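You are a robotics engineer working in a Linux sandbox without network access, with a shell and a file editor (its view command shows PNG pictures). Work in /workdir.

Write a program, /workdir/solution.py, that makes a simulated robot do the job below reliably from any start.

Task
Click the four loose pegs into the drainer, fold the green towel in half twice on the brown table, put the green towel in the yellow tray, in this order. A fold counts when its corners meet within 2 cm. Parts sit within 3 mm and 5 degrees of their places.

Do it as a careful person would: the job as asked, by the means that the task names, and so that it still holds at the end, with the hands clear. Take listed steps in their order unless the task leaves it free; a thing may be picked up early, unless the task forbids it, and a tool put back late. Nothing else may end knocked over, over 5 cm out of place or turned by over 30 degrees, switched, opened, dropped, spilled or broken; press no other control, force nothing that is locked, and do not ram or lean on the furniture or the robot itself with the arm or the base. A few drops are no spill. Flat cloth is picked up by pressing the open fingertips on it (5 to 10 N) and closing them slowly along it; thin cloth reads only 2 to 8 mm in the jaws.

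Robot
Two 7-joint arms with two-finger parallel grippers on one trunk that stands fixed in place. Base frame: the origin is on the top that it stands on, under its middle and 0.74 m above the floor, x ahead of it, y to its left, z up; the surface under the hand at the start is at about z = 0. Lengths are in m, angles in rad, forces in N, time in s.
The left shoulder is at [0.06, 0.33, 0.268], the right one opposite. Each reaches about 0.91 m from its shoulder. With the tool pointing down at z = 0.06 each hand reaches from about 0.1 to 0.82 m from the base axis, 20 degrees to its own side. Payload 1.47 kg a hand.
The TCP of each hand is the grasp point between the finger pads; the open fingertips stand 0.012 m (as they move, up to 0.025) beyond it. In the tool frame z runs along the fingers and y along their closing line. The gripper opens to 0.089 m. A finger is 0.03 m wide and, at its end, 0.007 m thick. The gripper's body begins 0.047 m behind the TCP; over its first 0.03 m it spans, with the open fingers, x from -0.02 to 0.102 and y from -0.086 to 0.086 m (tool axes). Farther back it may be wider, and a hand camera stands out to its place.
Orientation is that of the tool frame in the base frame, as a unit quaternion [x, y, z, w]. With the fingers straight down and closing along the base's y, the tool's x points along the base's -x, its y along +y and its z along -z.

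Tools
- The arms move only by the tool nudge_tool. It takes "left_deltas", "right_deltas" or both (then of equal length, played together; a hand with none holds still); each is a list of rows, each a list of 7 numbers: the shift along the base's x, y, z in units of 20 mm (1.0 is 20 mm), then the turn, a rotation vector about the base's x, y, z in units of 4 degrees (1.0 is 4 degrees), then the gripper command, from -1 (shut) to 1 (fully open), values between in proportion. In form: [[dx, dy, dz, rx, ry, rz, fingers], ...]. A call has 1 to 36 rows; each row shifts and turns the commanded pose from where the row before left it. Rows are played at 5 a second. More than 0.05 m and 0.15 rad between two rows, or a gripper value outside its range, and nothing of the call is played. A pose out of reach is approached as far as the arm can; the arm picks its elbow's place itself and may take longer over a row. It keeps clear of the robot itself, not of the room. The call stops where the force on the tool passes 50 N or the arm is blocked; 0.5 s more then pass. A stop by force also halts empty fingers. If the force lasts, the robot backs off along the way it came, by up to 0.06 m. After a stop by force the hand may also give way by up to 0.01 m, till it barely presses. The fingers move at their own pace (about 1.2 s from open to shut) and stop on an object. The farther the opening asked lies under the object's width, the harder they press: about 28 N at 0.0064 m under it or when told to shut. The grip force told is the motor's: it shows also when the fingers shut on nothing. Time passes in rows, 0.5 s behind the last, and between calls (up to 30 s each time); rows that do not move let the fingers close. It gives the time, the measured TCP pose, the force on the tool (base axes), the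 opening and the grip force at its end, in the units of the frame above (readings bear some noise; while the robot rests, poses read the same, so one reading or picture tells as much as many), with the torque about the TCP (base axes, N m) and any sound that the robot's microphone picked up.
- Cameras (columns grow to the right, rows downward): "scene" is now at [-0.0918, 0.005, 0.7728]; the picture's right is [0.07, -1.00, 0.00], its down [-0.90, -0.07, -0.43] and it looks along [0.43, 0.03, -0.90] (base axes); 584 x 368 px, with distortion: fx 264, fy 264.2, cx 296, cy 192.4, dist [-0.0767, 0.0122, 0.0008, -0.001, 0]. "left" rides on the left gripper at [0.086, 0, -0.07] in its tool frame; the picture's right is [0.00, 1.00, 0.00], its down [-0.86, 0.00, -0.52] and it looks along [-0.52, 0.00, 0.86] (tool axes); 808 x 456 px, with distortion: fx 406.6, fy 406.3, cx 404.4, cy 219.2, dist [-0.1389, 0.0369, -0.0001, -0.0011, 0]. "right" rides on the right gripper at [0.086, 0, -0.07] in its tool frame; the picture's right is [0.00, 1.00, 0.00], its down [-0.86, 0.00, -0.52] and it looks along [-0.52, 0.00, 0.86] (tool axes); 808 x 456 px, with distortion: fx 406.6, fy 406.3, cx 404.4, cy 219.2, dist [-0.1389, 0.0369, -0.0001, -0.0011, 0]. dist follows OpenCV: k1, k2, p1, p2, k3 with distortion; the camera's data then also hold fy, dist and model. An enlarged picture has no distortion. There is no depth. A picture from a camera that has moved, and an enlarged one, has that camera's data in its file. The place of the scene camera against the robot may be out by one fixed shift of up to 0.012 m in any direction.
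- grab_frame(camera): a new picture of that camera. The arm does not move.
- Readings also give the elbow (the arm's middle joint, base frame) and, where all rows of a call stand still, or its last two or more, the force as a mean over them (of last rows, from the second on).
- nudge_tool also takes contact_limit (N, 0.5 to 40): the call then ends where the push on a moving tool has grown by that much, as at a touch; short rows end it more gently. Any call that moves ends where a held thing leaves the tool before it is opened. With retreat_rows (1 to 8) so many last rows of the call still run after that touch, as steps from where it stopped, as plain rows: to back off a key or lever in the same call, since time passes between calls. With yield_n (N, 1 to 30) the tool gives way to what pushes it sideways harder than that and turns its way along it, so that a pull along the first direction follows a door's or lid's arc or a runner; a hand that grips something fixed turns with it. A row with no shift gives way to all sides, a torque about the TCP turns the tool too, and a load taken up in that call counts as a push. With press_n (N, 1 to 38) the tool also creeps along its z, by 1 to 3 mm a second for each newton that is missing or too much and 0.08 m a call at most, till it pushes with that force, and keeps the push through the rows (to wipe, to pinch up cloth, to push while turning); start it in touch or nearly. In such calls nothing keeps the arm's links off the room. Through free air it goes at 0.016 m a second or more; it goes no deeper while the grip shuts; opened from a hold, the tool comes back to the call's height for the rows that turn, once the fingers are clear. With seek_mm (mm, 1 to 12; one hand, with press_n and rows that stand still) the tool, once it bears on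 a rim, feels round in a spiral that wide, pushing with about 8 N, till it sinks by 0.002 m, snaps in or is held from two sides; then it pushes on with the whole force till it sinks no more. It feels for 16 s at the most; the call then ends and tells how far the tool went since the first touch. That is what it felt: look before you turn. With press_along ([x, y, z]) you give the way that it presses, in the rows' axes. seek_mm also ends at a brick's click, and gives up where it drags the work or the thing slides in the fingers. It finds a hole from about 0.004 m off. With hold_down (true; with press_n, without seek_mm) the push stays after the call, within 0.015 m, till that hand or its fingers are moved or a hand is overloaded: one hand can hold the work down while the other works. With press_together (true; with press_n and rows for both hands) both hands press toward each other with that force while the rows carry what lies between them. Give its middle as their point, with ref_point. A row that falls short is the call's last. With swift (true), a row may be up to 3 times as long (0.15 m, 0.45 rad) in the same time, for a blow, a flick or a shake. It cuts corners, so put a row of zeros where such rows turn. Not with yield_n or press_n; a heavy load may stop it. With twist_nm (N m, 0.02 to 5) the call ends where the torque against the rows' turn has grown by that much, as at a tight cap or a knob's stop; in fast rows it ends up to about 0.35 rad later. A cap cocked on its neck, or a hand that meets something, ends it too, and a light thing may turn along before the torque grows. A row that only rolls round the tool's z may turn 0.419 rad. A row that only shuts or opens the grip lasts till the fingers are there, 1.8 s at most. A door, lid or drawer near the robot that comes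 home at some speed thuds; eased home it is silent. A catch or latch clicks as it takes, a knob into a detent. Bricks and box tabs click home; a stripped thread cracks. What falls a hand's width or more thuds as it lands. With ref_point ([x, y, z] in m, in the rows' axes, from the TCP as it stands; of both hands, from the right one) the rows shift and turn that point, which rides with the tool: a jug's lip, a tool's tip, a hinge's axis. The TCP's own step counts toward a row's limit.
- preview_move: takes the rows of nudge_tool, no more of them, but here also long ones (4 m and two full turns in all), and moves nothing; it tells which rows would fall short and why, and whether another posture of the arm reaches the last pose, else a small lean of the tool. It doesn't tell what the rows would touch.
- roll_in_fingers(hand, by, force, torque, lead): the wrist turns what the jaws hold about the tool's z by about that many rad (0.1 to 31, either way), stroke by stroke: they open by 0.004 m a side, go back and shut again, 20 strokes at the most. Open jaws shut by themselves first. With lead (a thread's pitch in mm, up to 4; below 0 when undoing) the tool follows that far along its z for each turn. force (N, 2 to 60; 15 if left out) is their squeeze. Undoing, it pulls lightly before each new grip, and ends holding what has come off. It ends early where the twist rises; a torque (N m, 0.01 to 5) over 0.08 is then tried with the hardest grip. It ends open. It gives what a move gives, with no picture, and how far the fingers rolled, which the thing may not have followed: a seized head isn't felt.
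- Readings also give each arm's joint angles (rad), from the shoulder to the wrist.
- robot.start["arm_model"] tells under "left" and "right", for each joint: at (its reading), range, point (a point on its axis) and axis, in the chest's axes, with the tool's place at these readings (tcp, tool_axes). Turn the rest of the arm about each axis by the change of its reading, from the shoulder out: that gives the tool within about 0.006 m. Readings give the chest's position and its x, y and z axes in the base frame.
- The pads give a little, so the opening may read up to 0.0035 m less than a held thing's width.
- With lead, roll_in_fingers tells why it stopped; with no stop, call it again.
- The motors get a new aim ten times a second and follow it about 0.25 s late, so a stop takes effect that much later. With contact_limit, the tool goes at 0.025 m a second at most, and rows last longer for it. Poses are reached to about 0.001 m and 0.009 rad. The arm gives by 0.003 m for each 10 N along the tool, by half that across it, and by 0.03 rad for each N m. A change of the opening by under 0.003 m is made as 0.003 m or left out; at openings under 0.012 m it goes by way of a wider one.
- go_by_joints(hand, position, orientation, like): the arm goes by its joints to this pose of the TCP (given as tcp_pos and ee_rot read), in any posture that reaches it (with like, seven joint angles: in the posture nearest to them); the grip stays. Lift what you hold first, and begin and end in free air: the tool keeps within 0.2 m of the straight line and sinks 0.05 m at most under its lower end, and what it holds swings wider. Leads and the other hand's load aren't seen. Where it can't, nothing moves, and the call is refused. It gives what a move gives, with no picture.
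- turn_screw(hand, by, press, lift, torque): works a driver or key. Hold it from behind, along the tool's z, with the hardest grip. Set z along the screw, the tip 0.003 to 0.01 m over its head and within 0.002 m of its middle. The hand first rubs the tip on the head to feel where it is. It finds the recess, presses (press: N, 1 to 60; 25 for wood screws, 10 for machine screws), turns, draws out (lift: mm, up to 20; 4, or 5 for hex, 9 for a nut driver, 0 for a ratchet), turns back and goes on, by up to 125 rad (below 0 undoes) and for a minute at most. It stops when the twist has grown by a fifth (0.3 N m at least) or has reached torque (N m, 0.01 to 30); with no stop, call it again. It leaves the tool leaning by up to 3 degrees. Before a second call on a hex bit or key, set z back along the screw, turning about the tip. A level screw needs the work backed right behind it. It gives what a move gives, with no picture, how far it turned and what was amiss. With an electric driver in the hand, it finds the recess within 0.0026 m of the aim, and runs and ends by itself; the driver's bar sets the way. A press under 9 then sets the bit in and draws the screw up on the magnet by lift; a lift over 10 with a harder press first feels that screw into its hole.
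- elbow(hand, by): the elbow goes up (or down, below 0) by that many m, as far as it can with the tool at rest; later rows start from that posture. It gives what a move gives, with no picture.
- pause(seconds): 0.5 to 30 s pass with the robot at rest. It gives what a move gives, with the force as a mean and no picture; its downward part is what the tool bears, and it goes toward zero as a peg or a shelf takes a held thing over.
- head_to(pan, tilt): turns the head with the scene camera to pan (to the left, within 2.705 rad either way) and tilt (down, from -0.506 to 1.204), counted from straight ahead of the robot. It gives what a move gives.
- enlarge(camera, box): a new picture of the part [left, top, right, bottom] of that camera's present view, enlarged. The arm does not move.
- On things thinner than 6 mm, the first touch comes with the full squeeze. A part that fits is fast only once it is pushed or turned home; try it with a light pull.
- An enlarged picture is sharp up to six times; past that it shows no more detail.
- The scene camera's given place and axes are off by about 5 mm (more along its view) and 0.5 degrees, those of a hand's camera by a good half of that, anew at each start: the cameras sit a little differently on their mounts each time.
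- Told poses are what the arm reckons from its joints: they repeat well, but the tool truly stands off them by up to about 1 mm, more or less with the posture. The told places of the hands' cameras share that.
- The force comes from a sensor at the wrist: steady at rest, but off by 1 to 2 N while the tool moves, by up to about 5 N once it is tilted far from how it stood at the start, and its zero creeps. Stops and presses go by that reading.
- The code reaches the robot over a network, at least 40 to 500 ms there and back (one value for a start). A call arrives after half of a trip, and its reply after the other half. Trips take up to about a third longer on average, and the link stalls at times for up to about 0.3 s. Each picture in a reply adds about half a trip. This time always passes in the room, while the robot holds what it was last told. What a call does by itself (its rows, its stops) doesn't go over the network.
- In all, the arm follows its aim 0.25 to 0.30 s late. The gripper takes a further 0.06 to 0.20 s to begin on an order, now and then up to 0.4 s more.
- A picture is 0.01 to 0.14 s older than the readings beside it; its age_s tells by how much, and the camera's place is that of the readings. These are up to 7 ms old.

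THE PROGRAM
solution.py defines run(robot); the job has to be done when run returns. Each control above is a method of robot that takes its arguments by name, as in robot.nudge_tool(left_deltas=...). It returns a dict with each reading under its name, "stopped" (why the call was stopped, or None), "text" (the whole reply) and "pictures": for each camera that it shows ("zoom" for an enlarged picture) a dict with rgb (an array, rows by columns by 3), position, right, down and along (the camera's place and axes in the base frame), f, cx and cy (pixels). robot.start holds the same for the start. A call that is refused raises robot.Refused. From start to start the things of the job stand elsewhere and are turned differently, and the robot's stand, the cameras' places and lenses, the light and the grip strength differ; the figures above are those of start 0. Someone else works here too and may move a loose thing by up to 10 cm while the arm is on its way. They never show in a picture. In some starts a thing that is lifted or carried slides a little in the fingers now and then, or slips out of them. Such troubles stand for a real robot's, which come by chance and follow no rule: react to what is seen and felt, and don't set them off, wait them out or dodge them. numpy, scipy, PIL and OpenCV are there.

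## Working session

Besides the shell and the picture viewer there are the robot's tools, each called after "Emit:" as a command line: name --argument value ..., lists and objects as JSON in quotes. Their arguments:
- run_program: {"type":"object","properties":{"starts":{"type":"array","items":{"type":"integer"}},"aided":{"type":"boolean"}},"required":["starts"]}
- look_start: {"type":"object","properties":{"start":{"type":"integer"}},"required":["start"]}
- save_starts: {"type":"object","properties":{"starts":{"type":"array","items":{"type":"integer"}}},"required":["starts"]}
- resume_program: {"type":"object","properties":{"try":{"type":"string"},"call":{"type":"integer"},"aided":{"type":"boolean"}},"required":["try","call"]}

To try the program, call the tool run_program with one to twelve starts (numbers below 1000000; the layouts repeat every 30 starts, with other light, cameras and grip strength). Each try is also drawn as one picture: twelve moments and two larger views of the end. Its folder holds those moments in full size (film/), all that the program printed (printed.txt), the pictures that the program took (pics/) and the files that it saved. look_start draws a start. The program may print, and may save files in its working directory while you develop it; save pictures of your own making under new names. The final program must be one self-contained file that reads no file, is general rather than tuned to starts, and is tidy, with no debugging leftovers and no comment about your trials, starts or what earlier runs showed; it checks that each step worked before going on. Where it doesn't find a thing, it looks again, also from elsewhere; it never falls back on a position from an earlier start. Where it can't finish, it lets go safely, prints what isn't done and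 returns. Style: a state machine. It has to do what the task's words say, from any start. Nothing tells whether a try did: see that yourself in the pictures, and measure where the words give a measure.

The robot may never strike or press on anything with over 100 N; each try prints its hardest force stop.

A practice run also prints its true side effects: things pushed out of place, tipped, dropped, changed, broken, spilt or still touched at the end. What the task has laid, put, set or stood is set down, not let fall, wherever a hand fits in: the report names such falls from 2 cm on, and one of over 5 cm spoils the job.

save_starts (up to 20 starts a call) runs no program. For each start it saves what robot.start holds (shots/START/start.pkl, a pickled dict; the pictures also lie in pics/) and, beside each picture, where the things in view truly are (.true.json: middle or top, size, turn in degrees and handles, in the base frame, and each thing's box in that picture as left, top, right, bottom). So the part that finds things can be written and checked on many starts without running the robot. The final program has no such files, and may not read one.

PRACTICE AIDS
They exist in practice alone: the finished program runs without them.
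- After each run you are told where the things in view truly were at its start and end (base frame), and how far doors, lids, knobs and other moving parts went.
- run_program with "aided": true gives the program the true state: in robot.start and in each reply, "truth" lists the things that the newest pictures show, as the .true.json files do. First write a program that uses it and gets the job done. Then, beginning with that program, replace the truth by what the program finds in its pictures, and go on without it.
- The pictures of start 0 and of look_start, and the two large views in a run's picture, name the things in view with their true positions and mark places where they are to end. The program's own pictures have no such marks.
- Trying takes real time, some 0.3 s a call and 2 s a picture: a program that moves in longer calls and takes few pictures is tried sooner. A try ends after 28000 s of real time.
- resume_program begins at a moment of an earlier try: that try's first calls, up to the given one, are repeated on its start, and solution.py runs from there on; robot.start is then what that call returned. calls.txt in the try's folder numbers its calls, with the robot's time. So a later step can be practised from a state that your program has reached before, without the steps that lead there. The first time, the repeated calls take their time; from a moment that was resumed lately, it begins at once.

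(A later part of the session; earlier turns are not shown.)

```bash
cd /workdir; cat src/90_run.py; cat src/50_job.py; cat src/00_head.py
```

```text
# ---------------------------------------------------------------- the state machine
TIME_LIMIT, SETBACK_LIMIT = 2400.0, 14


class Job(PegWorker, Folder):
    """Each state is a method that does one step, checks it and returns the next state."""

    def __init__(self, robot):
        super().__init__(robot)
        self.undone = ["the pegs are not all clicked into the drainer", "the towel does not lie folded twice in the tray"]
        self.recovery = self.begin      # the state that follows a setback
        self.setbacks = 0

    def count_sockets(self):
        self.recovery = self.clear_peg_hand
        return super().count_sockets()

    def pegs_done(self):
        self.undone.pop(0)
        self.recovery = self.put_down
        return self.make_room

    def towel_done(self):
        self.undone.pop(0)
        self.recovery, self.setbacks = self.tidy_up, SETBACK_LIMIT - 2
        return self.tidy_up

    def tidy_up(self):
        """Slides the tray back to where it stood, a little short of the arm's base, and takes the hands away."""
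        if self.tray_home:
            home = self.tray_home
            self.slide_tray(home._replace(centre=home.centre + 0.01 * unit(home.centre - BASE[self.tray_hand])))
        self.park(*HANDS)
        return None

    def give_up(self):
        """Sets down what is held and clears away as far as that can be done."""
        set_down = self.put_peg_back if len(self.undone) == 2 and self.holds_peg() else self.put_down
        for step in (set_down, self.tidy_up):
            try:
                step()
            except Setback as setback:
                print("while clearing away:", setback)

    def work(self, state):
        start = self.arms.reading["t"]
        while state:
            self.trace(state)
            try:
                state = state()
            except Setback as setback:
                print("setback:", setback)
                note("SETBACK", setback)
                self.setbacks += 1
                state = self.recovery
            late = state == self.size_up and self.arms.reading["t"] > start + TIME_LIMIT
            if late or self.setbacks > SETBACK_LIMIT:
                state = self.give_up()
        print("not done: " + "; ".join(self.undone) if self.undone else "done")


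def run(robot):
    job = Job(robot)
    job.work(job.begin)
# ---------------------------------------------------------------- the job: looking round
def lookout(hand, x=0.42, y=0.28):
    return Pose(np.array([x, y * SIDE[hand], 0.38]), 0.0, np.radians([12, 0]))


class Worker:
    """What all states share: the arms, what has been found, and looking round."""

    def __init__(self, robot):
        self.arms = Arms(robot)
        self.table = self.tray = self.drainer = self.block = self.head_view = None
        self.calibrated = set()

    def begin(self):
        for hand in sorted(HANDS, key=lambda hand: -abs(self.arms.place(hand)[1])):
            self.arms.take_posture(hand, lookout(hand))
        self.arms.call("head_to", pan=0.0, tilt=1.12)
        return self.survey

    def calibrated_look(self, hand):
        """A picture with the fingers open, which also tells how the camera sits if that isn't known yet."""
        arms = self.arms
        picture = arms.picture(hand)
        mount = None if hand in self.calibrated else find_mount(View(picture))
        if mount is not None:
            arms.mount[hand] = mount
            self.calibrated.add(hand)
        return hand_view(picture, arms.place(hand), arms.mount[hand])

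    def look_round(self, x=0.42, y=0.28):
        """Pictures of the whole table from both hands, with open and with shut fingers, and from the head."""
        arms = self.arms
        for hand in HANDS:
            if distance(arms.place(hand), lookout(hand, x, y).p) > 0.01 or arms.opening(hand) < 0.085:
                arms.swing_to(hand, lookout(hand, x, y), opening=MAX_OPENING)
        arms.grip({hand: MAX_OPENING for hand in HANDS})
        views = [self.calibrated_look(hand) for hand in HANDS]
        arms.grip({hand: 0.012 for hand in HANDS})
        return views + [arms.look(camera) for camera in (*HANDS, "scene")]

    def note_drainer(self, drainer):
        """Keeps the drainer's pose, its sockets numbered as before."""
        if self.drainer is not None and abs(wrap(drainer.yaw - self.drainer.yaw)) > np.pi / 2:
            drainer = drainer._replace(yaw=drainer.yaw + np.pi)
        self.drainer = drainer

    def survey_things(self):
        """Finds the table and what stands on it, looking again from elsewhere if something is missed."""
        for spot in ((0.42, 0.28), (0.36, 0.17), (0.40, 0.38)):
            views = self.look_round(*spot)
            self.table = self.table or find_table(views)
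            tray, drainer = find_tray(views, self.table), find_drainer(views[:-1], self.table)
            if tray and drainer:
                self.tray, self.head_view = tray, views[-1]
                self.note_drainer(drainer)
                return views
        raise Setback("the tray or the drainer was not found")
"""Click four pegs into the drainer, spread and fold the towel twice, and lay it in the tray."""
import contextlib
import itertools
from collections import namedtuple
from functools import cached_property

import cv2
import numpy as np
from scipy import ndimage, optimize
from scipy.spatial.transform import Rotation

# ---------------------------------------------------------------- the robot (m, rad)
HANDS = ("left", "right")
SIDE = {"left": 1.0, "right": -1.0}
OTHER = {"left": "right", "right": "left"}
BASE = {hand: np.array([0.06, 0.33 * SIDE[hand]]) for hand in HANDS}
SHOULDER_Z = 0.268
WRIST_BACK, WRIST_ASIDE = 0.247, 0.076      # the wrist's middle, from the TCP
WRIST_RANGE = (0.21, 0.615)                 # its comfortable distances from the shoulder
UPPER_ARM, FOREARM = 0.298, 0.351
ELBOW_BACK, ELBOW_ASIDE = 0.14, 0.06        # how far the elbow may go behind the shoulder, and outside it
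MAX_OPENING = 0.089
TIPS = 0.025                                # the shut fingertips stand this far beyond the TCP
ROW_SHIFT, ROW_TURN, MAX_ROWS = 0.02, np.radians(4.0), 36
UP = np.array([0.0, 0.0, 1.0])


class Setback(Exception):
    """A step did not work; the state machine looks again and decides how to go on."""


class Slipped(Setback):
    """What was held has left the fingers."""


def wrap(angle):
    return (angle + np.pi) % (2 * np.pi) - np.pi


def unit(vector):
    return np.asarray(vector, float) / np.maximum(np.linalg.norm(vector, axis=-1, keepdims=True), 1e-9)


def heading(vector):
    return np.arctan2(vector[1], vector[0])


def direction(angle):
    return np.stack([np.cos(angle), np.sin(angle)], -1)


def across(vector):
    return np.asarray(vector)[..., 1::-1] * (-1.0, 1.0)


def at(xy, z):
    xy = np.asarray(xy, float)[..., :2]
    return np.concatenate([xy, np.broadcast_to(z, xy.shape[:-1])[..., None]], -1)


def distance(a, b):
    return float(np.linalg.norm(np.asarray(a, float) - np.asarray(b, float)))
```

```bash
cd /workdir; cat src/60_spread.py
```

```text
# ---------------------------------------------------------------- the job: spreading the towel
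WORKTOP = ((-0.05, -0.75), (0.66, 0.75))
HOVER_Z = 0.12
HANDS_APART = 0.235         # the room that one hand needs beside the other
ASTRIDE = 0.044             # the opening from which a ridge is pinched up
NEARLY_SHUT = 0.007         # the opening at which the outer layers of a bunch can still slide out
ONE_LAYER = (0.0018, 0.003)     # the openings that a ridge of one layer gives
CORNER_GAP = 0.008          # a corner that ends farther than this from where it should is turned over
NOSE_TURN = np.radians(40)  # between a long edge and a ridge that points at its corner
IRON_INSIDE, IRON_STROKE = 0.058, 0.07
# Trailing the towel from one hand: ahead of the patch's far edge, from its middle toward the hand's own side, height.
LANE = ((-0.03, -0.23, 0.435), (-0.12, -0.09, 0.39), (-0.15, 0.245, 0.19))
LANE_DOWN = (-0.15, 0.15, 0.05)
# Trailing the towel from both hands: ahead of the patch's far edge, and above the height where it touches down.
SPREADING = ((0.09, 0.02), (0.0, -0.03), (-0.13, -0.11), (-0.18, -0.15), (-0.2, -0.18))


def footprint(xy, az):
    """The middles and radii of discs that cover a hand as seen from above."""
    return Box(xy, az, None).place([(0.0, 0.0), (0.0, 0.035), (0.0, -0.035), (0.08, 0.0)]), np.array([0.05, 0.035, 0.035, 0.03])


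class Spreader(RoomMaker):
    """The states that get the crumpled towel flat, by moving one hand after the other to its free corners."""

    def __init__(self, robot):
        super().__init__(robot)
        self.holder = None                              # the hand that took the towel last
        self.by_long_edge = False                       # whether the hands hold the two ends of a long edge
        self.left_at = None                             # where a hand let go of the towel without getting its tail
        self.facing = dict.fromkeys(HANDS, True)        # whether a hand's camera is on the towel's side of its grip
        self.missing = dict.fromkeys(HANDS, np.inf)     # how much of the corner by a hand's grip is turned over

    def on_hem(self, hand):
        """Whether the hand took the towel at a short edge."""
        return np.isfinite(self.missing[hand])

    def turned(self, hand, place, turn, slant=0.0):
        """The hand at a place, its ridge pointing toward the other hand as far as turn allows, and back by slant."""
        az = -SIDE[hand] * (slant + (turn if self.facing[hand] else -np.pi / 2))
        return easy(hand, place, np.clip(az, *(radial(hand, place) + np.radians([-155, 155]))))

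    def abreast(self, ahead, span, z):
        """Both hands side by side, turned toward each other as far as there is room between them."""
        share, ahead = np.interp(span, (0.17, 0.26), (0, 1)), min(ahead, 0.52 - self.far)
        poses = {hand: self.turned(hand, self.spot(ahead, SIDE[hand] * span / 2, z), share * np.pi / 2,
                                   share * NOSE_TURN * (self.by_long_edge and not self.on_hem(hand))) for hand in HANDS}
        return {hand: pose._replace(p=pose.p - at(TIPS * pose.lean, 0.0)) for hand, pose in poses.items()}

    def together(self, *stages, **options):
        self.arms.raise_elbows()
        return self.arms.travel({hand: [stage[hand] for stage in stages] for hand in HANDS}, **options)

    def span(self):
        return distance(*(self.arms.place(hand) for hand in HANDS))

    def zoom_in(self, low, high):
        """The towel within these bounds, as the head sees it."""
        bounds = at(list(itertools.product(*zip(low, high))), 0.0)
        cloth = Cloth(self.arms.enlarge("scene", self.head_view, bounds, 4), low, high)
        note_truth(self.arms)
        return cloth

    def from_above(self, hand, middle=None):
        """The towel round a place, or on the patch, as an empty hand sees it from high above."""
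        middle = self.spot(-0.11, 0.0, 0.0)[:2] if middle is None else middle
        place = np.array([np.clip(middle[0] + 0.12, 0.3, 0.48), middle[1] + 0.07 * SIDE[hand], 0.4])
        self.move_over({hand: Pose(place - at(0.2 * easy(hand, place).lean, 0.0), 0.0)})
        front = self.table.centre[0] + TABLE_SIZE[0] / 2
        cloth = Cloth(self.arms.look(hand), middle - (0.3, 0.36), (min(middle[0] + 0.26, front + 0.02), middle[1] + 0.36))
        note_truth(self.arms)
        return cloth

    def find_towel(self):
        """The towel wherever on the table it lies: found by the head or by looking round, then seen from above."""
        self.park(*HANDS)
        cloth = self.zoom_in(*WORKTOP)
        if cloth.area < 0.004:
            cloth = max((Cloth(view, *WORKTOP, 0.003) for view in self.look_round()), key=lambda seen: seen.area)
            self.park(*HANDS)
        if cloth.area >= 0.004:
            middle = (cloth.outline.min(0) + cloth.outline.max(0)) / 2
            cloth = self.from_above("left" if middle[1] > 0 else "right", middle)
            self.park(*HANDS)
        if cloth.area < 0.004:
            raise Setback("the towel was not found")
        return cloth

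    # pinching
    def hand_fits(self, hand, xy, az, opening):
        """Whether the hand can stand on the table there."""
        frame, other = Box(xy, az, None), self.arms.pose(OTHER[hand])
        body = frame.place([(0.105, 0.025), (0.105, -0.025), (0.0, 0.07), (0.0, -0.07), (-0.04, 0.0)])
        tips = frame.place(list(itertools.product((-0.016, 0.016), np.linspace(-1, 1, 15) * (opening / 2 + 0.008))))
        (own, radii), (others, _) = footprint(xy, az), footprint(other.p[:2], other.az)
        between = np.linalg.norm(own[:, None] - others, axis=-1) - radii[:, None] - radii
        return (0.215 < distance(xy, BASE[hand]) < 0.70 and abs(wrap(az - radial(hand, xy))) < np.radians(160)
                and self.has_room(body) and MAST.outside(body).min() > 0.02
                and between.min() > (0.03 if other.p[2] < 0.15 else 0.012)
                and np.linalg.norm(body - BASE[OTHER[hand]], axis=1).min() > 0.11
                and self.table.outside(tips).max() < 0.012 and np.abs(self.tray.outside(tips) + 0.002).min() > 0.004
                and min(box.outside(tips).min() for box in (self.block, self.drainer)) > 0.002)

    def ridge_pose(self, hand, ridge):
        """The hand astride a ridge, its camera on the towel's side if there is room; None if it does not fit."""
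        return next((Pose(at(ridge.xy, TIPS), az) for az in (ridge.az, ridge.az + np.pi)
                     if self.hand_fits(hand, ridge.xy, az, ASTRIDE)), None)

    def holds(self, hand):
        return self.arms.asked[hand] < 0.02 and self.arms.opening(hand) > 0.0012

    def check_holds(self, *hands):
        if not all(self.holds(hand) for hand in hands):
            raise Slipped("the towel slipped out")

    def let_go(self, *hands):
        self.arms.grip({hand: ASTRIDE for hand in hands})

    def touch_down(self, hand, pose, opening):
        self.arms.go(hand, raised(hand, pose, 0.09), pose._replace(p=at(pose.p, 0.05)), step=0.03, opening=opening)
        self.arms.go(hand, pose._replace(p=at(pose.p, 0.012)), contact_limit=4, slack=0.02)

    def nip(self, poses, opening=ASTRIDE):
        """Presses the open fingertips on the cloth and closes them slowly; tells whether they all hold it."""
        arms = self.arms
        for hand, pose in poses.items():
            self.touch_down(hand, pose, opening)
        felt = [arms.place(h)[2] for h in poses]
        arms.ease_fingers(dict.fromkeys(poses, np.zeros(2)), [*np.arange(opening, 0.0115, -0.004), NEARLY_SHUT],
                          press_n=10, press_along=[0, 0, -1])
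        felt += [arms.opening(h) for h in poses]
        for rise in (0.004, 0.03, 0.04):
            with contextlib.suppress(Slipped):
                arms.travel({hand: [arms.shifted(hand, rise * UP)] for hand in poses}, step=0.02, slack=0.02)
            felt += [arms.opening(h) for h in poses]
            if len(poses) > 1 or all(arms.opening(hand) < NEARLY_SHUT + 0.001 for hand in poses):
                break
        arms.grip(dict.fromkeys(poses, 0.0))
        note("nipped", list(poses), felt, "w", [arms.opening(h) for h in poses], [arms.place(h) for h in poses])
        return all(arms.opening(hand) > ONE_LAYER[0] for hand in poses)

    def iron(self, hand, square):
        """Pins the cloth behind a turned corner and strokes the other finger out over it; tells whether it could."""
        arms, inward = self.arms, direction(square.inward)
        xy = square.tip + IRON_INSIDE * inward
        for az in sorted(square.inward + np.array([-0.5, 0.5]) * np.pi, key=lambda az: abs(wrap(az - arms.pose(hand).az))):
            if self.hand_fits(hand, xy - IRON_STROKE / 2 * inward, az, IRON_STROKE):
                pose = Pose(at(xy, TIPS), az, -np.radians(3) * inward)
                arms.go(hand, raised(hand, pose, arms.place(hand)[2]), opening=0.0, slack=0.02)
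                arms.grip({hand: 0.0})
                self.touch_down(hand, pose, 0.0)
                arms.ease_fingers({hand: inward}, np.linspace(0.0, IRON_STROKE, 20), press_n=7, press_along=[0, 0, -1])
                arms.go(hand, arms.shifted(hand, 0.02 * UP), step=0.01, slack=0.02)
                arms.go(hand, raised(hand, pose, HOVER_Z), step=0.03, slack=0.02)
                note("ironed", hand)
                return True
        return False

    def close_look(self, hand, cloth, corner, opening):
        """Hovers over a corner's ridge; gives the towel and that corner as seen from there, None if it isn't."""
        arms, pose = self.arms, self.ridge_pose(hand, cloth.ridge(corner))
        if pose is None:
            return cloth, None
        if distance(arms.place(hand)[:2], pose.p[:2]) > 0.06:
            self.move_over({hand: pose})
        arms.go(hand, raised(hand, pose, HOVER_Z), opening=opening, slack=0.02)
        cloth = cloth_near(arms.look(hand), corner.tip, 0.11)
        near = [c for c in cloth.corners() if distance(c.tip, corner.tip) < 0.045 and abs(wrap(c.inward - corner.inward)) < 1]
        corner = min(near, key=lambda c: distance(c.tip, corner.tip) + 0.01 * c.angle, default=None)
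        note("corner", hand, corner and tuple(corner), corner and cloth.ridge(corner)[:2], corner and cloth.missing(cloth.ridge(corner)), true_near(corner))
        return cloth, corner

    def pinch(self, hand, cloth, corner, hem_only=False):
        """Pinches the towel near a corner after a close look at it, wider after a miss; tells whether it holds."""
        arms = self.arms
        for opening in (ASTRIDE, ASTRIDE + 0.008, ASTRIDE + 0.016):
            cloth, corner = self.close_look(hand, cloth, corner, opening)
            ridge = corner and cloth.ridge(corner)
            if opening == ASTRIDE and ridge and CORNER_GAP < cloth.missing(ridge) < np.inf and self.iron(hand, ridge.square):
                cloth, corner = self.close_look(hand, cloth, corner, opening)
                ridge = corner and cloth.ridge(corner)
            pose = ridge and (ridge.square or not hem_only) and self.ridge_pose(hand, ridge)
            if not (pose and arms.reachable({hand: [raised(hand, pose, 0.08), pose]})):
                break
            if self.nip({hand: pose}, opening):
                self.holder, self.facing[hand], self.by_long_edge = hand, pose.az == ridge.az, False
                self.missing[hand] = cloth.missing(ridge) + HEM_ALONG * (arms.opening(hand) > ONE_LAYER[1])
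                return True
            self.let_go(hand)
        self.park(hand)
        return False

    def ear(self, cloth, picker, held):
        """The free corner, within the picker's reach, that a long edge lying on top joins to the place held; or None."""
        ears = []
        for corner in cloth.corners():
            ridge = cloth.hem_ridge(corner)
            if ridge and SIDE[picker] * (ridge.xy[1] - held[1]) > 0.18 and self.ridge_pose(picker, ridge):
                line = Box((ridge.xy + held) / 2, heading(held - ridge.xy), np.array([distance(ridge.xy, held), 0.09]))
                run, agreement = cloth.stripe_run(line)
                joined_up, aim = agreement * np.cos(2 * (run - line.yaw)), abs(wrap(ridge.az - line.yaw))
                note("ear", picker, corner.tip, line.size[0], joined_up, aim, true_near(corner))
                if 0.27 < line.size[0] < 0.39 and joined_up > 0.45 and aim < 0.35:
                    ears.append((joined_up - aim - 0.2 * corner.angle, corner))
        return max(ears, key=lambda ear: ear[0])[1] if ears else None

    def second_corner(self, cloth, picker, ridge):
        """Another free corner on the picker's side of a ridge, not on the same short edge; or None."""
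        for corner in cloth.corners():
            other = cloth.hem_ridge(corner)
            if (other and SIDE[picker] * (other.xy[1] - ridge.xy[1]) > 0.05 and abs(wrap(other.az - ridge.az)) > 1
                    and SIDE[picker] * (corner.tip[1] - self.mid) > HANDS_APART - PATCH[1] / 2
                    and self.ridge_pose(picker, other)):
                return corner
        return None

    # states
    def take_corner(self, cloth, single=False):
        """Takes the towel, as it lies, by two free corners if it can, else by one corner, an end or its middle."""
        arms, choices, left_at, self.left_at = self.arms, [], self.left_at, None
        for corner, hand in itertools.product(cloth.corners(), HANDS):
            ridge = cloth.ridge(corner)
            if self.ridge_pose(hand, ridge):
                ear = None if single else self.ear(cloth, OTHER[hand], ridge.xy)
                second = ear or (self.second_corner(cloth, OTHER[hand], ridge) if ridge.square and not single else None)
                if ridge.square:
                    outward = SIDE[hand] * across(direction(ridge.az)) @ (corner.tip - ridge.xy) > 0
                    merit = 3 + 8 * (corner.tip[0] - self.far) + (2.5 if ear else 1.5 if second else 0.6 * outward)
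                else:
                    merit = 4.3 if ear else 4 * distance(corner.tip, cloth.outline.mean(0))
                if left_at is not None:
                    merit += 12 * distance(corner.tip, left_at)
                choices.append((merit - 0.15 * corner.angle + 3 * SIDE[hand] * self.mid - 0.3 * distance(corner.tip, BASE[hand]),
                                hand, corner, second, bool(ear)))
        for _, hand, corner, second, long_edge in sorted(choices, key=lambda choice: -choice[0])[:4]:
            if not self.pinch(hand, cloth, corner):
                continue
            if not (long_edge or second and self.on_hem(hand)):
                return self.take_tail
            aside = HANDS_APART - SIDE[hand] * (arms.place(hand)[1] - second.tip[1])
            note("second", second.tip, long_edge, aside)
            if aside > 0:
                arms.go(hand, arms.shifted(hand, aside * np.array([-0.4, SIDE[hand], 0.0])), step=0.02, slack=0.02)
            if not self.pinch(OTHER[hand], cloth, second, hem_only=True):
                return self.take_tail
            self.by_long_edge = long_edge
            return self.open_up
        return self.take_middle(cloth)

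    def take_middle(self, cloth):
        depth = cv2.distanceTransform(cloth.mask, cv2.DIST_L2, 3)
        for xy, hand in itertools.product(cloth.grid.place(peaks(depth, 10, 6)), HANDS):
            pose = self.ridge_pose(hand, Ridge(xy, radial(hand, xy)))
            if pose:
                self.move_over({hand: pose})
                if self.nip({hand: pose}, ASTRIDE + 0.016):
                    self.holder, self.facing[hand], self.missing[hand] = hand, True, np.inf
                    return self.take_tail
                self.let_go(hand)
                self.park(hand)
        raise Setback("the towel could not be pinched")

    def in_lane(self, hand, ahead, along, z, turn=np.pi / 4):
        """A pose over the lane that crosses the patch toward the hand's own side; lower where it has to end early."""
        early = max(along + SIDE[hand] * self.mid - 0.485, 0.0)
        place = self.spot(ahead, (along - early) * SIDE[hand], max(z - early, min(z, 0.1)))
        place[1] = np.clip(place[1], BASE[hand][1] - 0.64, BASE[hand][1] + 0.64)
        return self.turned(hand, place, turn)

    def draw_out(self, end):
        """Lifts the towel by the one hand that holds it, and trails it on to the table along that hand's lane."""
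        arms, hand = self.arms, self.holder
        self.park(OTHER[hand])
        start, lane = arms.pose(hand), [self.in_lane(hand, *point) for point in LANE[:-1]]
        arms.go(hand, easy(hand, at(start.p + (lane[0].p - start.p) / 3, max(start.p[2], 0.38)), start.az), step=0.025)
        self.check_holds(hand)
        arms.raise_elbows()
        arms.swing_to(hand, lane[0], step=0.03, slack=0.03)
        arms.raise_elbows()
        arms.go(hand, lane[1], self.in_lane(hand, *end, turn=0.0), step=0.03)

    def take_tail(self):
        """The hanging towel ends in one of its corners: trails that on to the table and pinches it."""
        arms, holder, picker = self.arms, self.holder, OTHER[self.holder]
        self.draw_out(LANE[-1])
        self.check_holds(holder)
        cloth = self.from_above(picker)
        ends = sorted((SIDE[holder] * corner.tip[1] + 0.02 * corner.angle - 0.05 * bool(cloth.hem_ridge(corner)), k, corner)
                      for k, corner in enumerate(cloth.corners()))
        if any(self.pinch(picker, cloth, corner) for rank, _, corner in ends[:3] if rank < ends[0][0] + 0.07):
            return self.open_up
        note("no tail")
        arms.go(holder, self.in_lane(holder, *LANE_DOWN, turn=0.0), step=0.03)
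        self.let_go(holder)
        self.left_at = arms.place(holder)[:2]
        return self.size_up

    def trail(self, span):
        """Lets the towel down from both hands, drawing it toward the robot so that nothing is tucked under."""
        hang = np.interp(span, (0.17, 0.28), (0.335, 0.228))
        self.together(self.abreast(-0.03, span, hang + 0.07), self.abreast(SPREADING[0][0], span, hang + 0.055), step=0.03)
        self.together(*(self.abreast(ahead, span, hang + rise) for ahead, rise in SPREADING), step=0.022, slack=0.02)

    def open_up(self):
        """Draws the towel taut between both hands and trails it on to the patch.

        Held by opposite corners it then lies double, and the upper half's stripes lead to the hand that stays."""
        self.together(self.abreast(-0.06, np.clip(self.span(), 0.18, 0.26), 0.33), step=0.03)
        self.together(self.abreast(-0.06, 0.42, 0.33), contact_limit=2)
        note("stretch", self.span(), [self.arms.opening(h) for h in HANDS], self.facing, self.missing)
        self.check_holds(*HANDS)
        self.trail(self.span() - 0.008)
        self.check_holds(*HANDS)
        cloth = self.zoom_in(self.spot(-0.31, -0.29, 0.0)[:2], self.spot(0.1, 0.29, 0.0)[:2])
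        run, _ = cloth.stripe_run(Box(self.spot(-0.12, 0.0, 0.0)[:2], 0.0, np.array([0.14, 0.3])))
        self.holder = "left" if run > np.pi / 2 else "right"
        note("tilt", np.degrees(run) - 90)
        if abs(run - np.pi / 2) > 0.1 and not self.by_long_edge:
            return self.take_ear
        self.let_go(*HANDS)
        return self.size_up

    def take_ear(self):
        """The other hand moves to the free corner that shares a long edge with the holder's."""
        holder, picker = self.holder, OTHER[self.holder]
        self.let_go(picker)
        cloth = self.from_above(picker)
        ear = self.ear(cloth, picker, self.arms.place(holder)[:2])
        if ear and self.pinch(picker, cloth, ear, hem_only=True):
            self.by_long_edge = True
            return self.open_up
        self.let_go(holder)
        return self.size_up
```

```bash
cd /workdir; cat src/40_towel.py; cat src/58_room.py
```

```text
# ---------------------------------------------------------------- seeing the towel
TOWEL = np.array([0.37, 0.272])
STRIPE_PITCH, STRIPE_WIDTH = 0.068, 0.010       # the pale stripes run along the towel's length
FRINGE = 0.0025                                 # the towel looks this much larger all round
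# A pinch leaves a crease, and one near a corner would make the corner stand up. So the towel is
# taken by a ridge that meets a short edge this far from the corner, or that points at the corner.
HEM_ALONG, HEM_INSIDE, NOSE_INSIDE = 0.054, 0.016, 0.045
Corner = namedtuple("Corner", "tip inward angle")
# az: from the ridge's outer end into the cloth; square: for one on a short edge, the corner as it would lie if flat
Ridge = namedtuple("Ridge", "xy az square", defaults=(None,))


def disc(radius):
    cells = int(round(radius))
    return cv2.getStructuringElement(cv2.MORPH_ELLIPSE, (2 * cells + 1, 2 * cells + 1))


def stripe_side(guess, middle):
    """The place nearest to a guess that lies within the stripe with that middle."""
    return np.clip(guess, middle - STRIPE_WIDTH / 2, middle + STRIPE_WIDTH / 2)


class Cloth:
    """The towel's outline on the table as one view shows it: its green, and the pale stripes next to that."""

    def __init__(self, view, low, high, step=0.0015, z=0.002):
        self.view = view
        self.grid = grid = Grid(low, high, step)
        pixels = view.project(grid.level(z))
        self.seen = view.shows(pixels, 1)
        red, green, blue = (sample(plane, pixels) for plane in view.colours)
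        tint = (green - red) / (green + red + 10)
        core = (tint > 0.06) & (green > 1.08 * blue) & (green > 22)
        core = cv2.morphologyEx(core.astype(np.uint8), cv2.MORPH_OPEN, disc(0.002 / step))
        beyond = cv2.distanceTransform(1 - core, cv2.DIST_L2, 3) * step
        wood = tint[(beyond < 0.06) & (tint < -0.06) & (blue > 0.35 * green)]
        pale = (tint > (0.52 * np.median(wood) if wood.size else -0.06)) & (blue > 0.52 * green) & (green > 45)
        mask = (core | (pale & (beyond < 0.016))).astype(np.uint8)
        mask = cv2.morphologyEx(cv2.morphologyEx(mask, cv2.MORPH_CLOSE, disc(0.002 / step)), cv2.MORPH_OPEN, disc(1))
        outline = max(cv2.findContours(mask, cv2.RETR_EXTERNAL, cv2.CHAIN_APPROX_NONE)[0], key=cv2.contourArea,
                      default=np.zeros((1, 1, 2), np.int32))
        self.mask = cv2.drawContours(np.zeros_like(mask), [outline], 0, 1, cv2.FILLED)
        plain = np.median(tint[core > 0]) if core.any() else 1.0
        self.stripes = (np.clip(1.4 - 2 * tint / plain, 0, 1) * self.mask).astype(np.float32)
        self.cells = outline[:, 0]
        self.outline = grid.place(self.cells)
        self.true_edge = ndimage.binary_erosion(self.seen, iterations=3)[self.cells[:, 1], self.cells[:, 0]]
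        self.area = self.mask.sum() * step ** 2

    def covers(self, xy):
        return sample(self.mask, self.grid.cell(xy)) > 0

    def gap(self, xy):
        """How far a place lies outside the towel."""
        return 0.0 if self.covers(xy) else float(np.linalg.norm(self.outline - xy, axis=1).min())

    def box(self, part, yaw):
        """The smallest rectangle round a part of the outline, its first side the one that is nearer to that yaw."""
        centre, size, angle = cv2.minAreaRect(self.outline[part].astype(np.float32))
        quarters = int(np.round((yaw - np.radians(angle)) / (np.pi / 2)))
        return Box(np.array(centre), np.radians(angle + 90 * quarters), np.roll(size, quarters))

    def corners(self, radius=0.03, widest=np.radians(150)):
        """The outline's corners, the sharpest first."""
        kernel = disc(radius / self.grid.step).astype(np.float32)
        offsets = np.arange(len(kernel), dtype=np.float32) - len(kernel) // 2
        columns, rows = self.cells.T

        def summed(weights, image):
            return cv2.filter2D(image.astype(np.float32), -1, weights, borderType=cv2.BORDER_CONSTANT)[rows, columns]

        angles = 2 * np.pi * summed(kernel / kernel.sum(), self.mask | ~self.seen)
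        inward = np.arctan2(summed(kernel * offsets[:, None], self.mask), summed(kernel * offsets, self.mask))
        found = []
        for k in np.argsort(angles)[:np.sum(angles < widest)]:
            near = np.linalg.norm(self.outline - self.outline[k], axis=1) < 0.6 * radius
            if angles[k] <= angles[near].min() and not near[found].any():
                found.append(k)
        return [Corner(self.outline[k], float(inward[k]), float(angles[k])) for k in found]

    def far_edge(self):
        """The straight edge that faces away from the robot, as a Box that points left; no length if there is none."""
        rows = self.mask.any(1)
        far = np.stack([np.where(self.mask, self.grid.xy[..., 0], -1.0).max(1), self.grid.xy[:, 0, 1]], 1)[rows]
        yaws = np.radians(np.arange(68, 112.1, 0.5))
        depths = across(direction(yaws)) @ far.T
        on_edge = np.abs(depths - np.median(depths, 1, keepdims=True)) < 0.005
        points = far[on_edge[on_edge.sum(1).argmax()]]
        if len(points) < 10:
            return Box(far.mean(0), np.pi / 2, np.zeros(2))
        frame = Box(points.mean(0), np.pi / 2 - np.arctan(np.polyfit(points[:, 1], points[:, 0], 1)[0]), None)
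        runs, depths = frame.local(self.outline).T
        runs = runs[depths < 0.09]
        return Box(frame.place(((runs.min() + runs.max()) / 2, 0.0)), frame.yaw,
                   np.array([np.ptp(runs), len(points) * self.grid.step / np.sin(frame.yaw)]))

    def edge(self, start, along, inward, band, reach=0.025):
        """How far inward of a line the outline runs, over a band along the line; nan if it isn't seen there."""
        points = self.outline[self.true_edge] - start
        run, depth = points @ along, points @ inward
        depth = depth[(run > band[0]) & (run < band[1]) & (np.abs(depth) < reach)]
        return float(np.median(depth)) if len(depth) * self.grid.step > 0.4 * (band[1] - band[0]) else np.nan

    def profile(self, image, start, along, inward, runs, depths):
        """For each run along a line: a map's mean over the depths inward of it."""
        places = start + np.asarray(runs)[:, None, None] * along + np.asarray(depths)[:, None] * inward
        return sample(image.astype(np.float32), self.grid.cell(places)).mean(1)

    def stripe(self, start, along, inward, low, high):
        """How far along a short edge a stripe meets it, between low and high; nan if none does."""
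        runs = np.arange(low, high, 0.001)
        pale = ndimage.uniform_filter1d(self.profile(self.stripes, start, along, inward, runs,
                                                     np.linspace(0.006, 0.036, 11)), 5)
        band = (np.abs(runs - runs[pale.argmax()]) < STRIPE_WIDTH) & (pale > 0.5 * pale.max())
        return float(runs[band].mean()) if pale.max() > 0.6 else np.nan

    def stripe_run(self, within=None):
        """The stripes' direction (in a Box, if one is given), and from 0 to 1 how well they agree on it."""
        pale = cv2.GaussianBlur(self.stripes, (0, 0), 0.002 / self.grid.step)
        inside = cv2.erode(self.mask, disc(0.006 / self.grid.step)) > 0
        if within is not None:
            inside &= within.outside(self.grid.xy) < 0
        doubled = -(cv2.Sobel(pale, -1, 1, 0) + 1j * cv2.Sobel(pale, -1, 0, 1))[inside] ** 2
        return float(np.angle(doubled.sum()) / 2 % np.pi), float(np.abs(doubled.sum()) / (np.abs(doubled).sum() + 1e-9))

    def hem_ridge(self, corner):
        """The ridge on a corner's short edge, if that lies flat and free up to its first stripe; else None."""
        index = np.linalg.norm(self.outline - corner.tip, axis=1).argmin()
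        runs = np.arange(-0.04, 0.09, 0.001)
        for way in (1, -1):
            points = self.outline[(index + way * np.arange(1 + len(self.outline) // 2)) % len(self.outline)]
            away = np.maximum.accumulate(np.linalg.norm(points - points[0], axis=1))
            part = points[(away > 0.022) & (away < 0.078)]
            if len(part) < 10:
                continue
            _, spreads, (along, _) = np.linalg.svd(part - part.mean(0), full_matrices=False)
            along = along * np.sign(along @ (part[-1] - points[0]))
            inward = across(along) * np.sign(across(along) @ direction(corner.inward))
            start = part.mean(0) + along * ((points[0] - part.mean(0)) @ along)
            stripe = self.stripe(start, along, inward, 0.03, 0.088)
            between = (runs > stripe - 0.045) & (runs < stripe - 0.012)
            pale, covered = (self.profile(image, start, along, inward, runs, np.linspace(low, 0.038, 9))
                             for image, low in ((self.stripes, 0.006), (self.mask, 0.028)))
            if (between.any() and spreads[1] / np.sqrt(len(part)) < 0.002 and pale[between].mean() < 0.2
                    and covered[between].min() > 0.5):
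                long_edge = stripe_side(runs[covered > 0.5][0] + FRINGE + STRIPE_PITCH, stripe) - STRIPE_PITCH
                square = Corner(start + long_edge * along, heading(along + inward), np.pi / 2)
                return Ridge(square.tip + HEM_ALONG * along + HEM_INSIDE * inward, heading(inward), square)
        return None

    def nose_ridge(self, corner):
        """A ridge that points at a corner, in the middle of the cloth behind it."""
        offsets = self.grid.xy[self.mask > 0] - corner.tip
        behind = offsets[np.abs(np.linalg.norm(offsets, axis=1) - NOSE_INSIDE) < 0.01]
        inward = unit(behind.mean(0)) if len(behind) else direction(corner.inward)
        return Ridge(corner.tip + NOSE_INSIDE * inward, heading(inward))

    def ridge(self, corner):
        return self.hem_ridge(corner) or self.nose_ridge(corner)

    def missing(self, ridge):
        """How far short the corner by a ridge ends; infinite unless the ridge is on a short edge."""
        return self.gap(ridge.square.tip) if ridge.square else np.inf


def cloth_near(view, xy, reach, z=0.002):
    """The towel round a place in a close view, taken to lie at that height."""
    return Cloth(view, xy - reach, xy + reach, 0.001, z)
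# ---------------------------------------------------------------- the job: room for the towel
CLEAR_Z = 0.24                      # from this height on a hand may move freely over the drainer's pegs
PATCH = np.array([0.28, 0.45])      # the free table that the towel needs
TRAY_ASIDE = 0.36                   # from the patch's middle to the tray's, which then lies lengthwise beside it
RIM_GRIP_Z, RIM_OPENING = 0.036, 0.026
MAST = Box(np.zeros(2), 0.0, np.array([0.15, 0.08]))


def spread_over(box):
    return box.place(box.size * np.array(list(itertools.product(np.linspace(-0.5, 0.5, 13), repeat=2))))


def tray_way(start, goal):
    """The tray's places from start to goal; it turns while it is farthest from the arms' bases."""
    bend = (goal.centre[0], start.centre[1]) if goal.centre[0] > start.centre[0] else (start.centre[0], goal.centre[1])
    stops = np.array([(*start.centre, start.yaw), (*bend, min(start, goal, key=lambda box: box.centre[0]).yaw),
                      (*goal.centre, goal.yaw)])
    places = np.array([np.interp(np.linspace(0, 2, 13), range(3), part) for part in stops.T]).T
    return [Box(place[:2], place[2], TRAY_SIZE) for place in places]


def turned_like(box, other):
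    """The same rectangle, its yaw counted within a quarter turn of another's."""
    return box._replace(yaw=other.yaw + wrap(2 * (box.yaw - other.yaw)) / 2)


class RoomMaker(Worker):
    """Chooses a free patch of table for the towel; slides the tray next to it and, later, back."""

    def __init__(self, robot):
        super().__init__(robot)
        self.far, self.mid = 0.44, 0.0      # the middle of the patch's far edge
        self.tray_home = self.tray_aside = None

    def spot(self, ahead, left, z):
        """A place counted from the middle of the patch's far edge."""
        return np.array([self.far + ahead, self.mid + left, z])

    def move_over(self, goals, opening=None):
        """Takes empty hands over everything on the table to poses or, where these are low, to above them."""
        arms = self.arms
        goals = {hand: easy(hand, at(goal.p, max(goal.p[2], CLEAR_Z)), goal.az) for hand, goal in goals.items()}
        lifts = {hand: [easy(hand, at(arms.place(hand), CLEAR_Z), arms.pose(hand).az)]
                 for hand in goals if arms.place(hand)[2] < CLEAR_Z - 0.01}
        if lifts:
            arms.raise_elbows()
            arms.travel(lifts, slack=0.02)
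        for hand, goal in goals.items():
            if distance(arms.place(hand), goal.p) > 0.01 or abs(wrap(arms.pose(hand).az - goal.az)) > 0.05:
                arms.take_posture(hand, goal)
            if opening is not None and arms.asked[hand] != opening:
                arms.grip({hand: opening})

    def park(self, *hands):
        """Takes empty hands up and out of the head's view of the patch."""
        self.move_over({hand: Pose(np.array([0.36, SIDE[hand] * max(SIDE[hand] * self.mid + 0.38, 0.22), 0.26]), 0.0)
                        for hand in hands})

    @property
    def tray_hand(self):
        return "left" if self.tray.centre[1] > self.drainer.centre[1] else "right"

    def has_room(self, points):
        """Whether parts of a low hand may be there: clear of the drainer's pegs and of walls behind the table."""
        return (self.drainer._replace(size=RACK_SIZE).outside(points).min() > 0 and points[:, 0].max() < 0.59
                and np.abs(points[:, 1] - self.table.centre[1]).max() < TABLE_SIZE[1] / 2 + 0.05)

    def choose_patch(self):
        side, front = SIDE[self.tray_hand], self.table.centre[0] + TABLE_SIZE[0] / 2
        self.far = min(front - 0.025, 0.46)
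        fixed = np.concatenate([spread_over(box) for box in (self.drainer, self.block)])
        plans = []
        for mid in np.arange(-0.33, 0.335, 0.005):
            patch = Box(np.array([self.far - 0.11, mid]), 0.0, PATCH)
            tray = turned_like(Box(np.array([self.far - 0.092, mid + side * TRAY_ASIDE]), np.pi / 2, TRAY_SIZE), self.tray)
            if (side * (mid - self.drainer.centre[1]) > 0 and patch.outside(fixed).min() > 0
                    and self.table.outside(spread_over(tray)).max() < 0.005):
                elbow_room = min(patch.outside(spread_over(self.drainer)).min(), 0.02)
                plans.append((abs(mid) + 0.3 * distance(tray.centre, self.tray.centre) - 3 * elbow_room, mid, tray))
        if not plans:
            raise Setback("there is no room for the towel")
        _, self.mid, self.tray_aside = min(plans, key=lambda plan: plan[0])
        note("plan", self.far, self.mid, "tray", tuple(self.tray), "->", self.tray_aside.centre)

    def look_at_tray(self):
        """Finds the tray afresh with the hand's camera; gives the view."""
        hand = self.tray_hand
        for outward in (0.08, 0.14):
            place = self.tray.centre + outward * direction(radial(hand, self.tray.centre))
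            place[1] = np.clip(place[1], *(self.table.centre[1] + np.array([-0.55, 0.55])))
            self.move_over({hand: easy(hand, at(place, 0.33))}, MAX_OPENING)
            view = self.arms.look(hand)
            tray = find_tray([view], self.table)
            if tray:
                self.tray = turned_like(tray, self.tray)
                return view
        raise Setback("the tray is no longer where it was")

    def rim_grip(self, way, towel):
        """The hand's poses along the tray's way, holding the rim where the towel is not in the way."""
        hand, grips = self.tray_hand, []
        for axis, sign, share, turn in itertools.product((0, 1), (-1, 1), (-0.25, 0.0, 0.25), (-1, 1)):
            poses = [Pose(at(tray.place((TRAY_SIZE - 0.004) * np.roll((sign / 2, share), axis)), RIM_GRIP_Z),
                          tray.yaw + (axis + turn) * np.pi / 2) for tray in way]
            reaches = [distance(pose.p[:2], BASE[hand]) for pose in poses]
            twist = max(abs(wrap(pose.az - radial(hand, pose.p))) for pose in poses)
            ends = [Box(pose.p[:2], pose.az, None).place([(0.105, 0.0), (0.0, 0.07), (0.0, -0.07)]) for pose in poses]
            if 0.225 < min(reaches) and max(reaches) < 0.66 and twist < 2.4 and self.has_room(np.concatenate(ends)):
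                xy = poses[0].p[:2]
                free = np.linalg.norm(towel.outline - xy, axis=1).min() * (-1 if towel.covers(xy) else 1)
                grips.append((min(free, 0.04) - 0.01 * abs(share) - 0.002 * twist, poses))
        if not grips:
            raise Setback("the tray's rim cannot be reached")
        return max(grips, key=lambda grip: grip[0])[1]

    def slide_tray(self, goal):
        """Takes the tray by its rim and slides it to the goal, unless it stands there."""
        arms, hand = self.arms, self.tray_hand
        for _ in range(3):
            view = self.look_at_tray()
            self.tray_home = self.tray_home or self.tray
            note("tray now", self.tray.centre - goal.centre, self.tray.yaw - goal.yaw)
            if distance(self.tray.centre, goal.centre) < 0.012 and abs(self.tray.yaw - goal.yaw) < 0.06:
                return
            towel = Cloth(view, self.tray.centre - 0.24, self.tray.centre + 0.24, 0.002, z=0.012)
            first, *way = self.rim_grip(tray_way(self.tray, goal), towel)
            self.move_over({hand: first})
            arms.go(hand, raised(hand, first, 0.13), first._replace(p=at(first.p, 0.06)), opening=RIM_OPENING)
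            if not arms.go(hand, first, contact_limit=5):
                arms.grip({hand: 0.0})
                note("rim", first.p, first.az, arms.opening(hand), arms.force(hand))
                if 0.0005 < arms.opening(hand) < 0.008:
                    arms.go(hand, *(pose._replace(p=pose.p + 0.001 * UP) for pose in way), step=0.012)
                    self.tray = goal
                arms.grip({hand: RIM_OPENING})
            arms.go(hand, arms.shifted(hand, 0.1 * UP), step=0.03)
        raise Setback("the tray did not follow")

    def make_room(self):
        self.choose_patch()
        self.park(OTHER[self.tray_hand])
        self.slide_tray(self.tray_aside)
        return self.size_up
```

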